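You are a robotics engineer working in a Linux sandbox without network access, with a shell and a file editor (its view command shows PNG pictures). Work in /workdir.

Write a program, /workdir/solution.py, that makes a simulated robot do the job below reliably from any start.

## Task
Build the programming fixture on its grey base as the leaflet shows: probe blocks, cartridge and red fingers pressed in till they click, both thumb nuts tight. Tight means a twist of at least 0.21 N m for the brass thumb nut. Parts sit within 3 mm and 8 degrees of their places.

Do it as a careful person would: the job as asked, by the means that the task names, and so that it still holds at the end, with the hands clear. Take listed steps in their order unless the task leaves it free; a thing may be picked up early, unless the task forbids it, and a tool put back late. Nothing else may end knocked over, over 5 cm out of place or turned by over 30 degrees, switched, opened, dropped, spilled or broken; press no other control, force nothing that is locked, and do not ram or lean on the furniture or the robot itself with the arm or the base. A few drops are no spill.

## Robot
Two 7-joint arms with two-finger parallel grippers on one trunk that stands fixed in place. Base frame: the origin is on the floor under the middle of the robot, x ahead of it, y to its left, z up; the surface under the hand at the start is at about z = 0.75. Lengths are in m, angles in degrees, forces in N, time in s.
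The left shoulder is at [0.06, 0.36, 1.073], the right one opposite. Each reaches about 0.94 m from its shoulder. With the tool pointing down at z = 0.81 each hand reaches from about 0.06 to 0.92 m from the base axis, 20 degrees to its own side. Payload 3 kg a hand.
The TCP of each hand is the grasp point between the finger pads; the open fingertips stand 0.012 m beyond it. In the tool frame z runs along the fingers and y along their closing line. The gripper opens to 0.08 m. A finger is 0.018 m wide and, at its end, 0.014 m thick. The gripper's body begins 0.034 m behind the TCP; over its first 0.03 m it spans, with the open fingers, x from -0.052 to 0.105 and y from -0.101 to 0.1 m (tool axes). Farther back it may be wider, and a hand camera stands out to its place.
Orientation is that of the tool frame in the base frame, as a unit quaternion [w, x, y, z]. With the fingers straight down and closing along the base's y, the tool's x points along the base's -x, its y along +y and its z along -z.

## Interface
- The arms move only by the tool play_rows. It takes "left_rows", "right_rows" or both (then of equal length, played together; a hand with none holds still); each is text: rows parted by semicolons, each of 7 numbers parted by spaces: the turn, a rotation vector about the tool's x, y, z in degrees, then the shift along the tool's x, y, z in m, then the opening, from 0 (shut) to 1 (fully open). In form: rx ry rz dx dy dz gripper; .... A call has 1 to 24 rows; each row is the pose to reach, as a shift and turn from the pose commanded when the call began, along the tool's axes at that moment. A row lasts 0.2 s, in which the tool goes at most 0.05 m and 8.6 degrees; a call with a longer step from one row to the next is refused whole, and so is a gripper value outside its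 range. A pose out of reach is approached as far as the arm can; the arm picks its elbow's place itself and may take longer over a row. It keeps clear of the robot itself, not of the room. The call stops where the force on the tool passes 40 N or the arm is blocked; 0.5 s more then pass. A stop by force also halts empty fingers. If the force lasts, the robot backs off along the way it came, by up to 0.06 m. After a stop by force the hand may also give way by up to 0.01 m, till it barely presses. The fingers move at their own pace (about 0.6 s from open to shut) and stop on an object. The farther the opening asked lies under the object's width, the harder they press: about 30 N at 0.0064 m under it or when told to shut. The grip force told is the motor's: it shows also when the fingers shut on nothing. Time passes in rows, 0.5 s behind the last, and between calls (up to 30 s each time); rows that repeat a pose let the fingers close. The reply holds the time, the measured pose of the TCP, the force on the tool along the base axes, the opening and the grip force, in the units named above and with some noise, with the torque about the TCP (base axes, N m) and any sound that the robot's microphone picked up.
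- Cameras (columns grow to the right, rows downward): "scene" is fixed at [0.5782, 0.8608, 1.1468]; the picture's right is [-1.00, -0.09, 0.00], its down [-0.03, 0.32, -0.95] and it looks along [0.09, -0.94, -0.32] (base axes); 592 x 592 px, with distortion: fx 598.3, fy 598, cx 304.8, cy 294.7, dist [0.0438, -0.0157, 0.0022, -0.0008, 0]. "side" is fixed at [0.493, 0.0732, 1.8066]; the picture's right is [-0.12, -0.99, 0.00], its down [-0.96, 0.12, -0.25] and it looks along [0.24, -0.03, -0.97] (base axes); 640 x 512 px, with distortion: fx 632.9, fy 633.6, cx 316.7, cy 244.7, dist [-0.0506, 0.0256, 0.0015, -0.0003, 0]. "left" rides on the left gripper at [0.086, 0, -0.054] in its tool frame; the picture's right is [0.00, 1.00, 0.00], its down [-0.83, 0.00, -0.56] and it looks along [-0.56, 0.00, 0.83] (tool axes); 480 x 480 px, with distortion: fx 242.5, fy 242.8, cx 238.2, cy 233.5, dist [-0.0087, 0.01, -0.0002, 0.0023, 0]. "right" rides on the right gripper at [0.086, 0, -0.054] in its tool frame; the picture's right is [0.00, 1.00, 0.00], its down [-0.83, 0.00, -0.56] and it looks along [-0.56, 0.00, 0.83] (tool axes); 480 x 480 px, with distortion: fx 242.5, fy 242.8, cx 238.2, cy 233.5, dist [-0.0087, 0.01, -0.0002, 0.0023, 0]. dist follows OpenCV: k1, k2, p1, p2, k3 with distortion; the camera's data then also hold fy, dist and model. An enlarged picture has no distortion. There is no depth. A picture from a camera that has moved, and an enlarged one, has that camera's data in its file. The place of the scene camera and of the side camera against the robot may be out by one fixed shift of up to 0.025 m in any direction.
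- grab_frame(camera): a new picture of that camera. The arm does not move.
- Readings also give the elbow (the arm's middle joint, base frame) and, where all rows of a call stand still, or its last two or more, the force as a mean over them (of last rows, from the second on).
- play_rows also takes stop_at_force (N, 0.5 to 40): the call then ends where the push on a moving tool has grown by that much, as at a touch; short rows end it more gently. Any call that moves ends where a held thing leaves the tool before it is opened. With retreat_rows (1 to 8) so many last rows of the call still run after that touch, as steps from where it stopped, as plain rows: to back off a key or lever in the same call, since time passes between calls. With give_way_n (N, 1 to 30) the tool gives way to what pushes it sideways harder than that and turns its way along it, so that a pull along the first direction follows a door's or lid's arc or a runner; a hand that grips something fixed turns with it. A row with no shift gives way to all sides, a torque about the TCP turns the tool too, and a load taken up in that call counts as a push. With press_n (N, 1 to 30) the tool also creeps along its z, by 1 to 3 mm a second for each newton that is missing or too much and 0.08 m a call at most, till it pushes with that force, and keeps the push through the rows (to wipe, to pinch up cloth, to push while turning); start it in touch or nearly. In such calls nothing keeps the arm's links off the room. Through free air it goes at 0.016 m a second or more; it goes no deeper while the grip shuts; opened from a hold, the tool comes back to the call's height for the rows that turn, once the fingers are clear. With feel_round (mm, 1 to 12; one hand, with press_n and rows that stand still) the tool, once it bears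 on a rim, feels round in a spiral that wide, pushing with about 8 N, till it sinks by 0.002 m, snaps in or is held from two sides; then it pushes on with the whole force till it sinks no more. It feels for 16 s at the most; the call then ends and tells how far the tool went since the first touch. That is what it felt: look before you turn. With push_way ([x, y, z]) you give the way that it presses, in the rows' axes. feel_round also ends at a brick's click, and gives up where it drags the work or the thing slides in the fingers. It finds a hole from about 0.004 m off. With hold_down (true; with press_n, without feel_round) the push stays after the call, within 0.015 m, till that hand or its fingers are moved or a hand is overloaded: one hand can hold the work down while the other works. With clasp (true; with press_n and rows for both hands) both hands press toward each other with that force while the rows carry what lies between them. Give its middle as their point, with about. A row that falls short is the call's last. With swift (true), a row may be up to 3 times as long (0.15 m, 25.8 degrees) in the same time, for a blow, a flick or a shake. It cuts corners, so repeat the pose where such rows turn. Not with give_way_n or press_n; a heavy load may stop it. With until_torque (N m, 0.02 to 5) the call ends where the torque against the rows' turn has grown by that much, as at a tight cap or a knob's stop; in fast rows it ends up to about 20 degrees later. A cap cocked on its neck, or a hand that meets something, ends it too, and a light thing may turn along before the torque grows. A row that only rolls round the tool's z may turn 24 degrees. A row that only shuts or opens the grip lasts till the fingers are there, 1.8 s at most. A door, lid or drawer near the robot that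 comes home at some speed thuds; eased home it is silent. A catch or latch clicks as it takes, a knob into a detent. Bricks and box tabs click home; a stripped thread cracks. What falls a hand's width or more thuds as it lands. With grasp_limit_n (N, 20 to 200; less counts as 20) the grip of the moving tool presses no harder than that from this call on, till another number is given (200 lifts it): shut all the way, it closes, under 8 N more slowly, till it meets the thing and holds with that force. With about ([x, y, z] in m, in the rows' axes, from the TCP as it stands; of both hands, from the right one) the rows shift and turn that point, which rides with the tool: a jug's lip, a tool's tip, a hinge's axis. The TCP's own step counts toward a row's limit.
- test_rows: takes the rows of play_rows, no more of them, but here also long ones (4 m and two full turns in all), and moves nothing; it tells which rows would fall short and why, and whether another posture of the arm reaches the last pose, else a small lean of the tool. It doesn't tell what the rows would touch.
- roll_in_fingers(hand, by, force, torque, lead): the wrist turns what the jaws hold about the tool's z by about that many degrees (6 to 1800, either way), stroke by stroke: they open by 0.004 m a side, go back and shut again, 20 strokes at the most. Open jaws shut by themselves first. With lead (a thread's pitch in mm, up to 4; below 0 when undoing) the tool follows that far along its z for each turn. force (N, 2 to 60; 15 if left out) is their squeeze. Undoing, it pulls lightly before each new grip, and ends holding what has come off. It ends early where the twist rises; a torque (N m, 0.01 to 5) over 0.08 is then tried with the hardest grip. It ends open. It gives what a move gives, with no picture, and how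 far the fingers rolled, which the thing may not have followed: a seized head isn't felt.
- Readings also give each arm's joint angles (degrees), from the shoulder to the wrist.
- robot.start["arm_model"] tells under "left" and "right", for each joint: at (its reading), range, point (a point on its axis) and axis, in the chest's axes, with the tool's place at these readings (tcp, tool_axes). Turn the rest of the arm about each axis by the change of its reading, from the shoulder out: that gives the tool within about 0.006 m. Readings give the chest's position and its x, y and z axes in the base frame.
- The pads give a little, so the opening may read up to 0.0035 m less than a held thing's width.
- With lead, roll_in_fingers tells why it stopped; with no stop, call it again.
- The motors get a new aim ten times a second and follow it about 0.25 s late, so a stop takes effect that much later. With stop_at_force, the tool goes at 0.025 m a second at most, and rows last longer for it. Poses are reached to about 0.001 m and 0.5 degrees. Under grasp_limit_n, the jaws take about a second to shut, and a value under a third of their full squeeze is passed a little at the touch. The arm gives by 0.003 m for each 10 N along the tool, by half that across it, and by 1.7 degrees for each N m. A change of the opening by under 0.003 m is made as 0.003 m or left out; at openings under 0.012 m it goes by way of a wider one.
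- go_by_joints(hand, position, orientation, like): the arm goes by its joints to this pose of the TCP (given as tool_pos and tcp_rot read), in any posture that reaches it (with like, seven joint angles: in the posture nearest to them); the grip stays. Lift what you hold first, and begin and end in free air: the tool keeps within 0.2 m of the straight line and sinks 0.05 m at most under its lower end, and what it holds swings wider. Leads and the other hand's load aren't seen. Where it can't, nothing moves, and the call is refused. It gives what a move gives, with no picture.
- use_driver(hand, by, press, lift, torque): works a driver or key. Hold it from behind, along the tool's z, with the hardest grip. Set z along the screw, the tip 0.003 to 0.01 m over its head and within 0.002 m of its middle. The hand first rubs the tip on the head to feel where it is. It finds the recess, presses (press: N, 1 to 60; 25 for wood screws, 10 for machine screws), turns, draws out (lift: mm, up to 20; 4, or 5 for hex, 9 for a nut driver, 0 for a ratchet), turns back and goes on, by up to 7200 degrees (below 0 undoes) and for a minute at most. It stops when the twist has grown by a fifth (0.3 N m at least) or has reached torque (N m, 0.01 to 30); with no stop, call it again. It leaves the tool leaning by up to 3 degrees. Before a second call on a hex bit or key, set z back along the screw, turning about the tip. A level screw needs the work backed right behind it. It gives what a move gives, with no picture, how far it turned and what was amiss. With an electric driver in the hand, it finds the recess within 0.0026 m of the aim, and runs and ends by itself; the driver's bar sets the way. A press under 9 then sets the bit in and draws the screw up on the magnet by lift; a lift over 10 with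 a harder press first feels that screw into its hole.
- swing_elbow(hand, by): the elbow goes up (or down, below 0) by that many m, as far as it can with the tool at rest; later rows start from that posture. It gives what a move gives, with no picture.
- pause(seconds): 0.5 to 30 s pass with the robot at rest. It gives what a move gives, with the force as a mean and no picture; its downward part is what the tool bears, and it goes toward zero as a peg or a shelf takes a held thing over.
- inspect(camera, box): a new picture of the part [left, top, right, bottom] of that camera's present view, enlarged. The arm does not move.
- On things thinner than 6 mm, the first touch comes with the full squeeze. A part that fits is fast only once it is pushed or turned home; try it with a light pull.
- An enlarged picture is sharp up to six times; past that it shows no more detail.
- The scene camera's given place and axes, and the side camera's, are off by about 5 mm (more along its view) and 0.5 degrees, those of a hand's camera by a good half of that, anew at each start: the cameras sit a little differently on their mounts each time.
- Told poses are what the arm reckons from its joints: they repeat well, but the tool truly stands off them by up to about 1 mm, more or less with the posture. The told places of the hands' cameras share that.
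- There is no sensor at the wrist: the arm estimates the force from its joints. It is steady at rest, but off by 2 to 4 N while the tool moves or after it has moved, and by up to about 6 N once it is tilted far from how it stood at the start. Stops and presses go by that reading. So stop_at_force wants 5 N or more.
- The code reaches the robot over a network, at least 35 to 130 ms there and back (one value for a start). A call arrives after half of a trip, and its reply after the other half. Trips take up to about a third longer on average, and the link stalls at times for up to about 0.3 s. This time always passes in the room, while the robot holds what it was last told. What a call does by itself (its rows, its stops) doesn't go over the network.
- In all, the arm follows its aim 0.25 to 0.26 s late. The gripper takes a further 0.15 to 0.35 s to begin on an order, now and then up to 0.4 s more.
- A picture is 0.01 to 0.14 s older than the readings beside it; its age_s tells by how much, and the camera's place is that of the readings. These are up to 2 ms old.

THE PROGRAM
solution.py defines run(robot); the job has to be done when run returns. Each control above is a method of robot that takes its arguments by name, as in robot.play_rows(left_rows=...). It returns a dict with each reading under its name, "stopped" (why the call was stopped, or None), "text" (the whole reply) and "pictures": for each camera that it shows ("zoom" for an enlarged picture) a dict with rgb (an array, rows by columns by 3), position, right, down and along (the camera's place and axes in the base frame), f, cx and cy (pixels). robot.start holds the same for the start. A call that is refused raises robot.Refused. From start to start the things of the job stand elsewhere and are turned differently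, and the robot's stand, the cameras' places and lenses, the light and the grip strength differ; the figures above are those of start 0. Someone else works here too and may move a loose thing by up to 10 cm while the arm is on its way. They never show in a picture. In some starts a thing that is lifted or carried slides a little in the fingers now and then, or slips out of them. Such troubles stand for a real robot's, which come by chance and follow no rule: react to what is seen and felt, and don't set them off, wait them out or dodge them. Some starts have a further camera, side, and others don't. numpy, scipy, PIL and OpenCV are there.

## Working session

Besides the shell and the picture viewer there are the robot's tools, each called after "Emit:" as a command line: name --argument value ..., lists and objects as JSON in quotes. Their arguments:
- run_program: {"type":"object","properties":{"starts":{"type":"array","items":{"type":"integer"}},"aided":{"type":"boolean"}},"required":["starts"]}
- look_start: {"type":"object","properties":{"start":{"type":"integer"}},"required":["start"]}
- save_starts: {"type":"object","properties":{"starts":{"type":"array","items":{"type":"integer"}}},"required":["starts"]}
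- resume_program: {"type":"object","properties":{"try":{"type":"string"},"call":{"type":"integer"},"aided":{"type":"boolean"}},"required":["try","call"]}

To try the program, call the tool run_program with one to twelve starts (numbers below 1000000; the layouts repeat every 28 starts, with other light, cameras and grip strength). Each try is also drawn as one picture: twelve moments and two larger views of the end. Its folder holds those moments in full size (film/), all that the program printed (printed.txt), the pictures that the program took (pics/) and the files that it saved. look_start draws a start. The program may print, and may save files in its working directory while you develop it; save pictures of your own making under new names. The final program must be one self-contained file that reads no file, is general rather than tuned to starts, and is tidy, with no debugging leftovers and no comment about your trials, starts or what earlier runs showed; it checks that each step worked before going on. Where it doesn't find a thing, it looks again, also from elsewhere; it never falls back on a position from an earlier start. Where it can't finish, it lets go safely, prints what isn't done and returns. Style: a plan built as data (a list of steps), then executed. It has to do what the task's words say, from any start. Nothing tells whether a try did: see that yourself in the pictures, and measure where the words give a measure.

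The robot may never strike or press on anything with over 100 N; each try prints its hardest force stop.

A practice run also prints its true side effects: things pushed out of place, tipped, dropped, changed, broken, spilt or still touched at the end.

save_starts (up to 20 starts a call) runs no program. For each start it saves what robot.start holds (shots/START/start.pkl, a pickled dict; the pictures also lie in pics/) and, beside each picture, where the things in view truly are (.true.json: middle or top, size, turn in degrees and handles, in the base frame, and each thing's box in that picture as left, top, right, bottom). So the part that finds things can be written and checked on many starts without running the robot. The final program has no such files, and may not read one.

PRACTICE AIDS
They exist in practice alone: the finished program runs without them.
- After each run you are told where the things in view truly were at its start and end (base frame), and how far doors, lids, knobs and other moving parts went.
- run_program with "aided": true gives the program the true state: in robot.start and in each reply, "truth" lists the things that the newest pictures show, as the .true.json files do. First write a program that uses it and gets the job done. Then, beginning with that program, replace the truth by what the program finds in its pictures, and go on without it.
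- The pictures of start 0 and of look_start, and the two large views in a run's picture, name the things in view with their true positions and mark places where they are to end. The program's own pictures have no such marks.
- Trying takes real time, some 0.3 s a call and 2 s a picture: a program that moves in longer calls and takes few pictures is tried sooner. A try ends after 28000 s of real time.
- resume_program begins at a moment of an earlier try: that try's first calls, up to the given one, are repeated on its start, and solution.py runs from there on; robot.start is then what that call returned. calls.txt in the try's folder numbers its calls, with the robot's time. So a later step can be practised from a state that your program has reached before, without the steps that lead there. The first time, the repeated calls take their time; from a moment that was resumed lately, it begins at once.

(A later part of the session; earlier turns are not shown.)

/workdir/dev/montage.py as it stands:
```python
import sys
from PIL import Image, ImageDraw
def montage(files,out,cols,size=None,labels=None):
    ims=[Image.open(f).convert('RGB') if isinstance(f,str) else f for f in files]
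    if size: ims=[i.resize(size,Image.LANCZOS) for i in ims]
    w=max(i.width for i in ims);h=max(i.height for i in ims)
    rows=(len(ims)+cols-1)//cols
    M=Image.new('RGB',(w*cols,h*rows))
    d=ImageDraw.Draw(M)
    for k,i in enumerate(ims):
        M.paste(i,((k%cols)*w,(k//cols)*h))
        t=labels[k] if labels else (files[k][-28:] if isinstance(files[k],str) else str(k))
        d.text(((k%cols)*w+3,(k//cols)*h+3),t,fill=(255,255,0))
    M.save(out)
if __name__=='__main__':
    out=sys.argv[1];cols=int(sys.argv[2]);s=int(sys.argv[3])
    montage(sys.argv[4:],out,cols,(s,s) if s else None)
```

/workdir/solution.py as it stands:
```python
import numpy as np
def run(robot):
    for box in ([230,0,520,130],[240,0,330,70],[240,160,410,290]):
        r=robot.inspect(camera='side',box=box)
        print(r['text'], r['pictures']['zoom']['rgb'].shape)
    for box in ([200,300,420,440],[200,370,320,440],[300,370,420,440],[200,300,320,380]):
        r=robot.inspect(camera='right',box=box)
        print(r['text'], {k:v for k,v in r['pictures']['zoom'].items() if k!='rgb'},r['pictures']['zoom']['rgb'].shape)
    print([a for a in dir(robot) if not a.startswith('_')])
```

View /workdir/runs/003_start0/film.png

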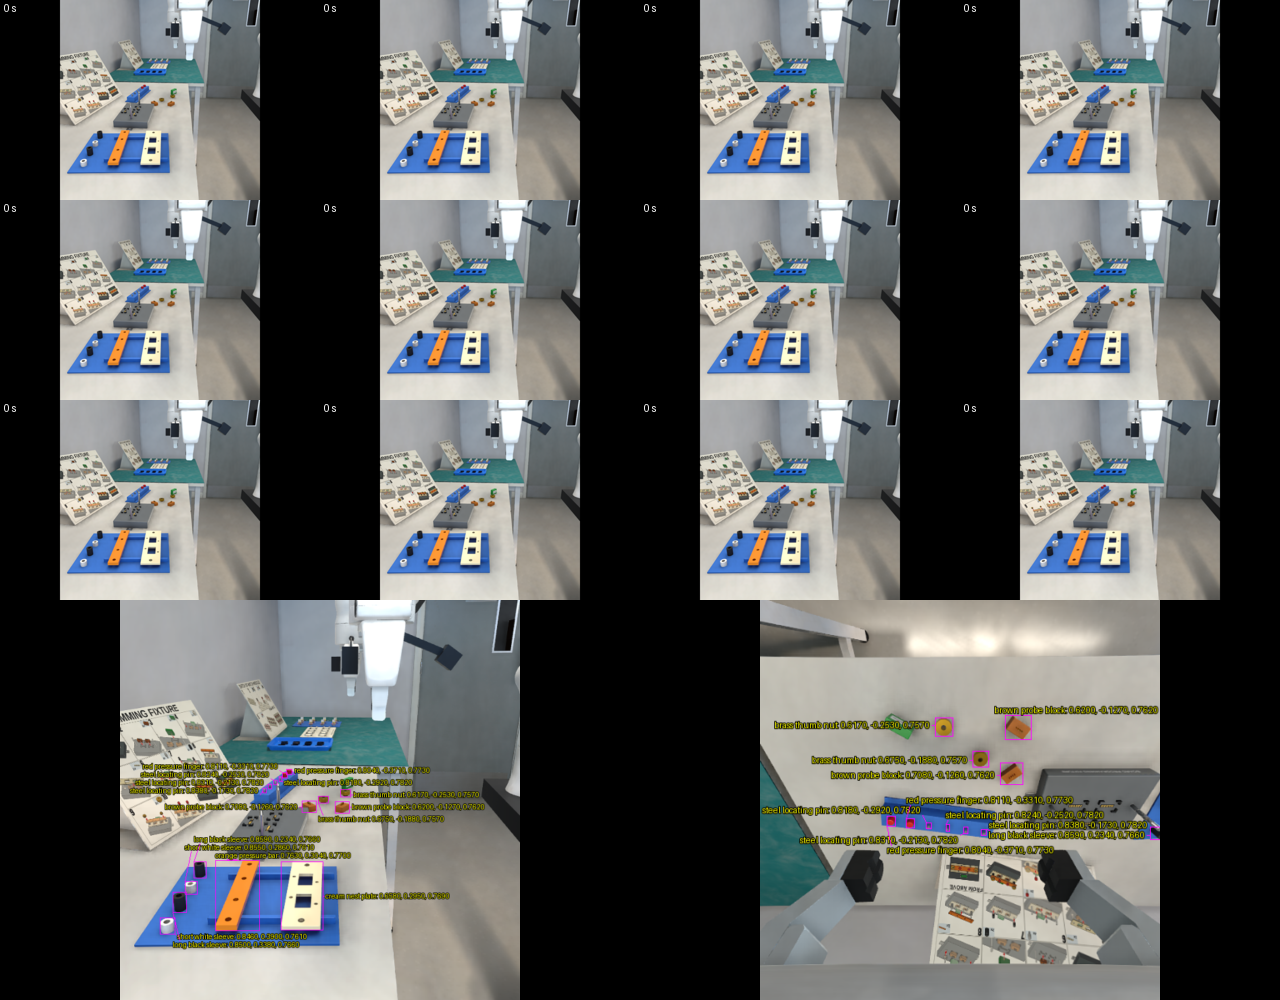

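```bash
cd /workdir; cat > dev/lib0.py <<'E'
import time, pickle
import numpy as np, cv2
from scipy.spatial.transform import Rotation as Rot
def down(yaw=0.,pitch=0.):
    return (Rot.from_euler('z',yaw,degrees=True)*Rot.from_euler('y',180-pitch,degrees=True)).as_matrix()
class Arm:
    def __init__(s,robot,side):
        s.robot=robot;s.side=side;s.take(robot.start);s.grip=min(1,s.opening/0.08)
    def take(s,r):
        s.r=r;k=s.side
        s.p=np.array(r[k+'_tool_pos']);q=r[k+'_tcp_rot'];s.R=Rot.from_quat([*q[1:],q[0]]).as_matrix()
        s.opening=r[k+'_opening'];s.force=np.array(r[k+'_force'])
        return r
    def rows(s,rows,**kw):
        t=';'.join(' '.join(f'{v:.5f}' for v in r) for r in rows)
        return s.take(s.robot.play_rows(**{s.side+'_rows':t},**kw))
    def move(s,p=None,R=None,grip=None,step=0.04,hold=0,**kw):
        p=s.p if p is None else np.array(p,float);R=s.R if R is None else R
        if grip is not None:s.grip=grip/0.08
        while True:
            d=s.R.T@(p-s.p);w=Rot.from_matrix(s.R.T@R).as_rotvec(degrees=True)
            n=int(max(1,np.ceil(np.linalg.norm(d)/step),np.ceil(np.linalg.norm(w)/8)))
            rows=[[*(w*(i+1)/n),*(d*(i+1)/n),s.grip] for i in range(n)]
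            rows+=[rows[-1]]*hold
            r=s.rows(rows[:24],**kw)
            if n<=24 or r['stopped']:return r
    def zoom(s,box):
        return s.robot.inspect(camera=s.side,box=[int(b) for b in box])['pictures']['zoom']
    def grab(s):
        return s.robot.grab_frame(camera=s.side)['pictures'][s.side]
E
cat dev/lib0.py > solution.py; cat >> solution.py <<'E'
def run(robot):
    a=Arm(robot,'right')
    t=time.time()
    r=a.move([0.80,-0.10,1.10],down(0,30))
    print(r['text'],list(r.keys()),list(r['pictures'].keys()),time.time()-t)
    a.grab()
    for y in (40,130,220):
        for x in (90,190,290):
            a.zoom([x,y,x+110,y+110])
    print(time.time()-t)
E
```

```text
(no output)
```

Emit:
run_program --starts '[0]' --aided true

```text
start 0: the program ran to its end; ended at 2 s after 11 calls; force stops 0; side effects: none; picture: runs/004_start0/film.png
truly, at the start (base frame, m): cream nest plate middle [0.658, 0.295, 0.769], turned -85.0 degrees; orange pressure bar middle [0.763, 0.304, 0.77], turned -85.0 degrees; short white sleeve middle [0.846, 0.39, 0.761], turned -85.0 degrees; long black sleeve middle [0.85, 0.338, 0.766], turned -85.0 degrees; short white sleeve middle [0.855, 0.286, 0.761], turned -85.0 degrees; long black sleeve middle [0.859, 0.234, 0.766], turned -85.0 degrees; steel locating pin middle [0.838, -0.173, 0.782], turned -100.0 degrees; steel locating pin middle [0.831, -0.213, 0.782], turned -100.0 degrees; steel locating pin middle [0.824, -0.252, 0.782], turned -100.0 degrees; steel locating pin middle [0.818, -0.292, 0.782], turned -100.0 degrees; brown probe block middle [0.708, -0.126, 0.762], turned -48.0 degrees; red pressure finger middle [0.811, -0.331, 0.773], turned -100.0 degrees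; brass thumb nut middle [0.675, -0.188, 0.757], turned -70.0 degrees; brown probe block middle [0.62, -0.127, 0.762], turned -121.0 degrees; red pressure finger middle [0.804, -0.371, 0.773], turned -100.0 degrees; brass thumb nut middle [0.617, -0.253, 0.757], turned -76.0 degrees
truly, at the end (base frame, m): cream nest plate middle [0.658, 0.295, 0.769], turned -85.0 degrees; orange pressure bar middle [0.763, 0.304, 0.77], turned -85.0 degrees; short white sleeve middle [0.846, 0.39, 0.761], turned -85.0 degrees; long black sleeve middle [0.85, 0.338, 0.766], turned -85.0 degrees; short white sleeve middle [0.855, 0.286, 0.761], turned -85.0 degrees; long black sleeve middle [0.859, 0.234, 0.766], turned -85.0 degrees; steel locating pin middle [0.838, -0.173, 0.782], turned -100.0 degrees; steel locating pin middle [0.831, -0.213, 0.782], turned -100.0 degrees; steel locating pin middle [0.824, -0.252, 0.782], turned -100.0 degrees; steel locating pin middle [0.818, -0.292, 0.782], turned -100.0 degrees; brown probe block middle [0.708, -0.126, 0.762], turned -48.0 degrees; red pressure finger middle [0.811, -0.331, 0.773], turned -100.0 degrees; brass thumb nut middle [0.675, -0.188, 0.757], turned -70.0 degrees; brown probe block middle [0.62, -0.127, 0.762], turned -121.0 degrees; red pressure finger middle [0.804, -0.371, 0.773], turned -100.0 degrees; brass thumb nut middle [0.617, -0.253, 0.757], turned -76.0 degrees
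clock: 1.8
left_tool_pos: [0.5489, 0.2659, 1.0632]
left_tcp_rot: [0.0, 0.0, 1.0, 0.0]
left_force: [0.0, 1.7, 0.5]
left_ft_torque: [-0.25, 0.18, 0.0]
left_opening: 0.0799
left_grasp_force: 0.0
left_joint angles: [6.3, -7.9, 4.5, 128.9, 0.7, 59.0, 10.4]
left_elbow: [0.097, 0.349, 1.397]
right_tool_pos: [0.7997, -0.1002, 1.1001]
right_tcp_rot: [0.256, -0.001, 0.967, -0.001]
right_force: [0.7, -1.6, -1.3]
right_ft_torque: [0.24, -0.04, -0.13]
right_opening: 0.0799
right_grasp_force: 0.1
right_joint angles: [18.2, 28.7, 3.2, 83.4, -17.9, 41.1, 31.3]
right_elbow: [0.2709, -0.2861, 1.3109]
right joints allow a turn about the tool's z of: [120.0, -250.0]
chest position: [-0.0003, -0.0002, 1.0729]
chest axes: [[1.0, 0.0001, 0.0002], [-0.0001, 1.0, 0.0002], [-0.0002, -0.0002, 1.0]] ['stopped', 'text', 'clock', 'left_tool_pos', 'left_tcp_rot', 'left_force', 'left_ft_torque', 'left_opening', 'left_grasp_force', 'left_joint angles', 'left_elbow', 'right_tool_pos', 'right_tcp_rot', 'right_force', 'right_ft_torque', 'right_opening', 'right_grasp_force', 'right_joint angles', 'right_elbow', "right joints allow a turn about the tool's z of", 'chest position', 'chest axes', 'truth', 'pictures'] [] 0.6766452789306641
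4.790619134902954
```

```bash
cd /workdir; ls runs/004_start0/pics; python3 - <<'E'
import sys,glob; sys.path.insert(0,'dev')
from montage import montage
from PIL import Image
fs=sorted(glob.glob('runs/004_start0/pics/*zoom.png'))[::-1]
montage([Image.open(f).rotate(180) for f in fs],'dev/m.png',3)
E
```

```text
000_left.json
000_left.png
000_right.json
000_right.png
000_scene.json
000_scene.png
000_side.json
000_side.png
002_right.json
002_right.png
003_zoom.json
003_zoom.png
004_zoom.json
004_zoom.png
005_zoom.json
005_zoom.png
006_zoom.json
006_zoom.png
007_zoom.json
007_zoom.png
008_zoom.json
008_zoom.png
009_zoom.json
009_zoom.png
010_zoom.json
010_zoom.png
011_zoom.json
011_zoom.png
```

View /workdir/dev/m.png

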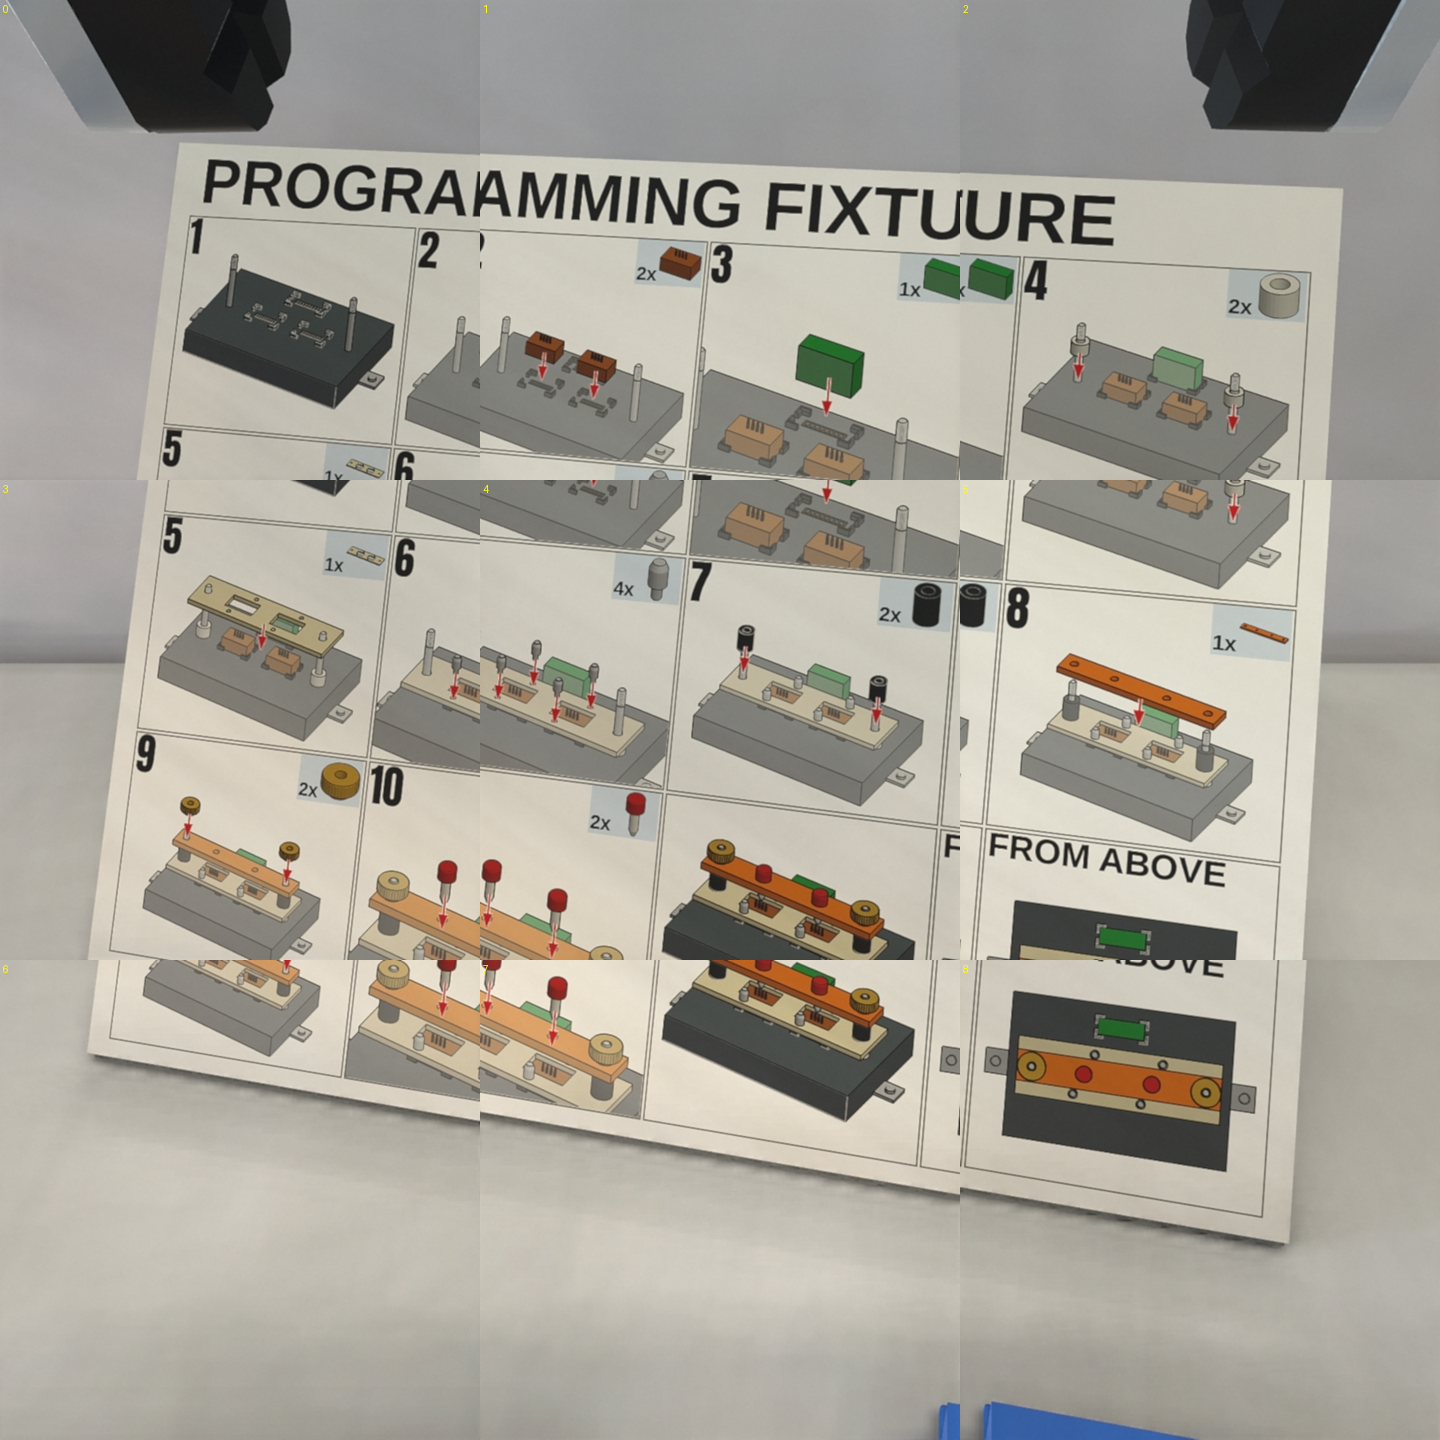

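```bash
cd /workdir; cat >> dev/lib0.py <<'E'
def proj(c,P):
    d=np.atleast_2d(P)-c['position'];z=d@c['along']
    return np.c_[c['cx']+c['f']*(d@c['right'])/z,c['cy']+c.get('fy',c['f'])*(d@c['down'])/z]
def zoom_at(a,c,P,half):
    u=proj(c,P)[0];z=(np.array(P)-c['position'])@c['along'];h=max(40,c['f']*half/z)
    u=np.clip(u,h,479-h)
    return a.zoom([u[0]-h,u[1]-h,u[0]+h,u[1]+h])
E
cat dev/lib0.py > solution.py; cat >> solution.py <<'E'
def run(robot):
    a=Arm(robot,'right');l=Arm(robot,'left')
    B=np.array([0.765,0.04,0.78])
    l.move([0.55,0.45,1.06],down())
    for p,R in (([0.72,0.04,0.90],down(0,0)),([0.72,0.04,0.92],down(0,-30)),([0.76,0.04,0.90],down(60,0)),([0.76,0.04,0.90],down(-60,0))):
        r=a.move(p,R);print(r['text'])
        c=a.grab()
        for o in ([0,0.08,0.03],[0,-0.08,0.03],[0,0.03,0],[0,-0.03,0],[0.045,0,0]):
            zoom_at(a,c,B+o,0.04)
    a.move([0.66,-0.2,0.88],down())
    c=a.grab()
    for P in ([0.708,-0.126,0.762],[0.675,-0.188,0.757],[0.617,-0.253,0.757],[0.62,-0.127,0.762],[0.615,-0.32,0.765]):
        zoom_at(a,c,P,0.03)
    a.move([0.80,-0.27,0.87],down())
    c=a.grab()
    for P in ([0.838,-0.173,0.782],[0.824,-0.252,0.782],[0.818,-0.292,0.782],[0.811,-0.331,0.782],[0.804,-0.371,0.782]):
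        zoom_at(a,c,P,0.02)
    for p,Ps in (([0.64,0.295,0.88],([0.658,0.295,0.769],[0.658,0.355,0.769],[0.658,0.235,0.769],[0.763,0.25,0.77],[0.763,0.35,0.77])),([0.82,0.30,0.87],([0.846,0.39,0.761],[0.85,0.338,0.766],[0.855,0.286,0.761],[0.763,0.25,0.77],[0.763,0.35,0.77]))):
        l.move(p,down());c=l.grab()
        for P in Ps: zoom_at(l,c,P,0.04)
E
```

```text
(no output)
```

Emit:
run_program --starts '[0]' --aided true

```text
start 0: the program ran to its end; ended at 19 s after 57 calls; force stops 0; side effects: none; picture: runs/005_start0/film.png
truly, at the start (base frame, m): cream nest plate middle [0.658, 0.295, 0.769], turned -85.0 degrees; orange pressure bar middle [0.763, 0.304, 0.77], turned -85.0 degrees; short white sleeve middle [0.846, 0.39, 0.761], turned -85.0 degrees; long black sleeve middle [0.85, 0.338, 0.766], turned -85.0 degrees; short white sleeve middle [0.855, 0.286, 0.761], turned -85.0 degrees; long black sleeve middle [0.859, 0.234, 0.766], turned -85.0 degrees; steel locating pin middle [0.838, -0.173, 0.782], turned -100.0 degrees; steel locating pin middle [0.831, -0.213, 0.782], turned -100.0 degrees; steel locating pin middle [0.824, -0.252, 0.782], turned -100.0 degrees; steel locating pin middle [0.818, -0.292, 0.782], turned -100.0 degrees; brown probe block middle [0.708, -0.126, 0.762], turned -48.0 degrees; red pressure finger middle [0.811, -0.331, 0.773], turned -100.0 degrees; brass thumb nut middle [0.675, -0.188, 0.757], turned -70.0 degrees; brown probe block middle [0.62, -0.127, 0.762], turned -121.0 degrees; red pressure finger middle [0.804, -0.371, 0.773], turned -100.0 degrees; brass thumb nut middle [0.617, -0.253, 0.757], turned -76.0 degrees
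truly, at the end (base frame, m): cream nest plate middle [0.658, 0.295, 0.769], turned -85.0 degrees; orange pressure bar middle [0.763, 0.304, 0.77], turned -85.0 degrees; short white sleeve middle [0.846, 0.39, 0.761], turned -85.0 degrees; long black sleeve middle [0.85, 0.338, 0.766], turned -85.0 degrees; short white sleeve middle [0.855, 0.286, 0.761], turned -85.0 degrees; long black sleeve middle [0.859, 0.234, 0.766], turned -85.0 degrees; steel locating pin middle [0.838, -0.173, 0.782], turned -100.0 degrees; steel locating pin middle [0.831, -0.213, 0.782], turned -100.0 degrees; steel locating pin middle [0.824, -0.252, 0.782], turned -100.0 degrees; steel locating pin middle [0.818, -0.292, 0.782], turned -100.0 degrees; brown probe block middle [0.708, -0.126, 0.762], turned -48.0 degrees; red pressure finger middle [0.811, -0.331, 0.773], turned -100.0 degrees; brass thumb nut middle [0.675, -0.188, 0.757], turned -70.0 degrees; brown probe block middle [0.62, -0.127, 0.762], turned -121.0 degrees; red pressure finger middle [0.804, -0.371, 0.773], turned -100.0 degrees; brass thumb nut middle [0.617, -0.253, 0.757], turned -76.0 degrees
0.4499, 1.06]
left_tcp_rot: [0.0, 0.0, 1.0, 0.0]
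left_force: [0.0, -0.8, 1.2]
left_ft_torque: [0.0, -0.03, 0.07]
left_opening: 0.0799
left_grasp_force: 0.0
left_joint angles: [-2.9, -7.8, -7.3, 129.2, -1.2, 58.5, -9.5]
left_elbow: [0.0981, 0.372, 1.397]
right_tool_pos: [0.7177, 0.039, 0.9066]
right_tcp_rot: [-0.098, -0.001, 0.995, 0.0]
right_force: [-0.4, 0.5, -2.2]
right_ft_torque: [0.11, -0.11, 0.03]
right_opening: 0.0799
right_grasp_force: 0.1
right_joint angles: [27.1, 71.5, 9.7, 26.8, -3.5, 91.7, 31.1]
right_elbow: [0.343, -0.199, 1.096]
right hand out of reach, approached as far as the arm can: row 2 (row 2: the arm is stretched; short by 0.004 m and 4.0 degrees)
right joints allow a turn about the tool's z of: [90.0, -240.0]
chest position: [-0.0001, 0.0, 1.0729]
chest axes: [[1.0, 0.0, 0.0], [0.0, 1.0, 0.0], [0.0, 0.0, 1.0]]
clock: 7.0
left_tool_pos: [0.5494, 0.4498, 1.0601]
left_tcp_rot: [0.0, 0.0, 1.0, 0.0]
left_force: [-0.9, 0.4, 2.0]
left_ft_torque: [-0.21, -0.08, 0.1]
left_opening: 0.0799
left_grasp_force: 0.0
left_joint angles: [-2.9, -7.8, -7.3, 129.2, -1.2, 58.5, -9.5]
left_elbow: [0.097, 0.3723, 1.3969]
right_tool_pos: [0.732, 0.0377, 0.9054]
right_tcp_rot: [-0.061, -0.195, 0.979, 0.0]
right_force: [0.7, -0.2, -1.6]
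right_ft_torque: [0.11, 0.1, 0.03]
right_opening: 0.0799
right_grasp_force: 0.0
right_joint angles: [28.8, 69.7, 4.0, 30.2, -1.4, 86.8, 8.1]
right_elbow: [0.342, -0.198, 1.1059]
right hand out of reach, approached as far as the arm can: row 4 (row 4: the arm is stretched; short by 0.007 m and 8.0 degrees)
right joints allow a turn about the tool's z of: [110.0, -220.0]
chest position: [-0.0001, -0.0001, 1.0729]
chest axes: [[1.0, 0.0, 0.0], [0.0, 1.0, 0.0001], [0.0, -0.0001, 1.0]]
clock: 10.1
left_tool_pos: [0.5493, 0.4499, 1.06]
left_tcp_rot: [0.0, 0.0, 1.0, 0.0]
left_force: [-2.7, 1.5, -0.5]
left_ft_torque: [-0.08, -0.33, -0.11]
left_opening: 0.0799
left_grasp_force: 0.2
left_joint angles: [-2.9, -7.8, -7.3, 129.2, -1.2, 58.5, -9.5]
left_elbow: [0.097, 0.3723, 1.3969]
right_tool_pos: [0.7596, 0.0404, 0.9004]
right_tcp_rot: [-0.001, 0.501, 0.865, 0.001]
right_force: [0.3, -0.4, -2.8]
right_ft_torque: [0.11, 0.02, -0.22]
right_opening: 0.0799
right_grasp_force: 0.1
right_joint angles: [31.4, 71.6, -5.6, 28.8, 5.6, 79.8, 88.8]
right_elbow: [0.342, -0.1971, 1.0951]
right joints allow a turn about the tool's z of: [30.0, -300.0]
chest position: [-0.0001, 0.0, 1.0729]
chest axes: [[1.0, 0.0, 0.0], [0.0, 1.0, 0.0], [0.0, 0.0, 1.0]]
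```

```bash
cd /workdir; ls runs/005_start0/pics | grep png | tr '\n' ' '; python3 - <<'E'
import sys,glob; sys.path.insert(0,'dev')
from montage import montage
from PIL import Image
fs=[f for f in sorted(glob.glob('runs/005_start0/pics/*.png')) if '/000_' not in f]
montage(fs[0:6]+fs[18:24],'dev/m.png',4)
montage(fs[24:36],'dev/m2.png',4)
montage(fs[36:48],'dev/m3.png',4)
E
```

```text
000_left.png 000_right.png 000_scene.png 000_side.png 003_right.png 004_zoom.png 005_zoom.png 006_zoom.png 007_zoom.png 008_zoom.png 011_right.png 012_zoom.png 013_zoom.png 014_zoom.png 015_zoom.png 016_zoom.png 018_right.png 019_zoom.png 020_zoom.png 021_zoom.png 022_zoom.png 023_zoom.png 025_right.png 026_zoom.png 027_zoom.png 028_zoom.png 029_zoom.png 030_zoom.png 033_right.png 034_zoom.png 035_zoom.png 036_zoom.png 037_zoom.png 038_zoom.png 040_right.png 041_zoom.png 042_zoom.png 043_zoom.png 044_zoom.png 045_zoom.png 048_left.png 049_zoom.png 050_zoom.png 051_zoom.png 052_zoom.png 053_zoom.png 055_left.png 056_zoom.png 057_zoom.png 058_zoom.png 059_zoom.png 060_zoom.png 
```

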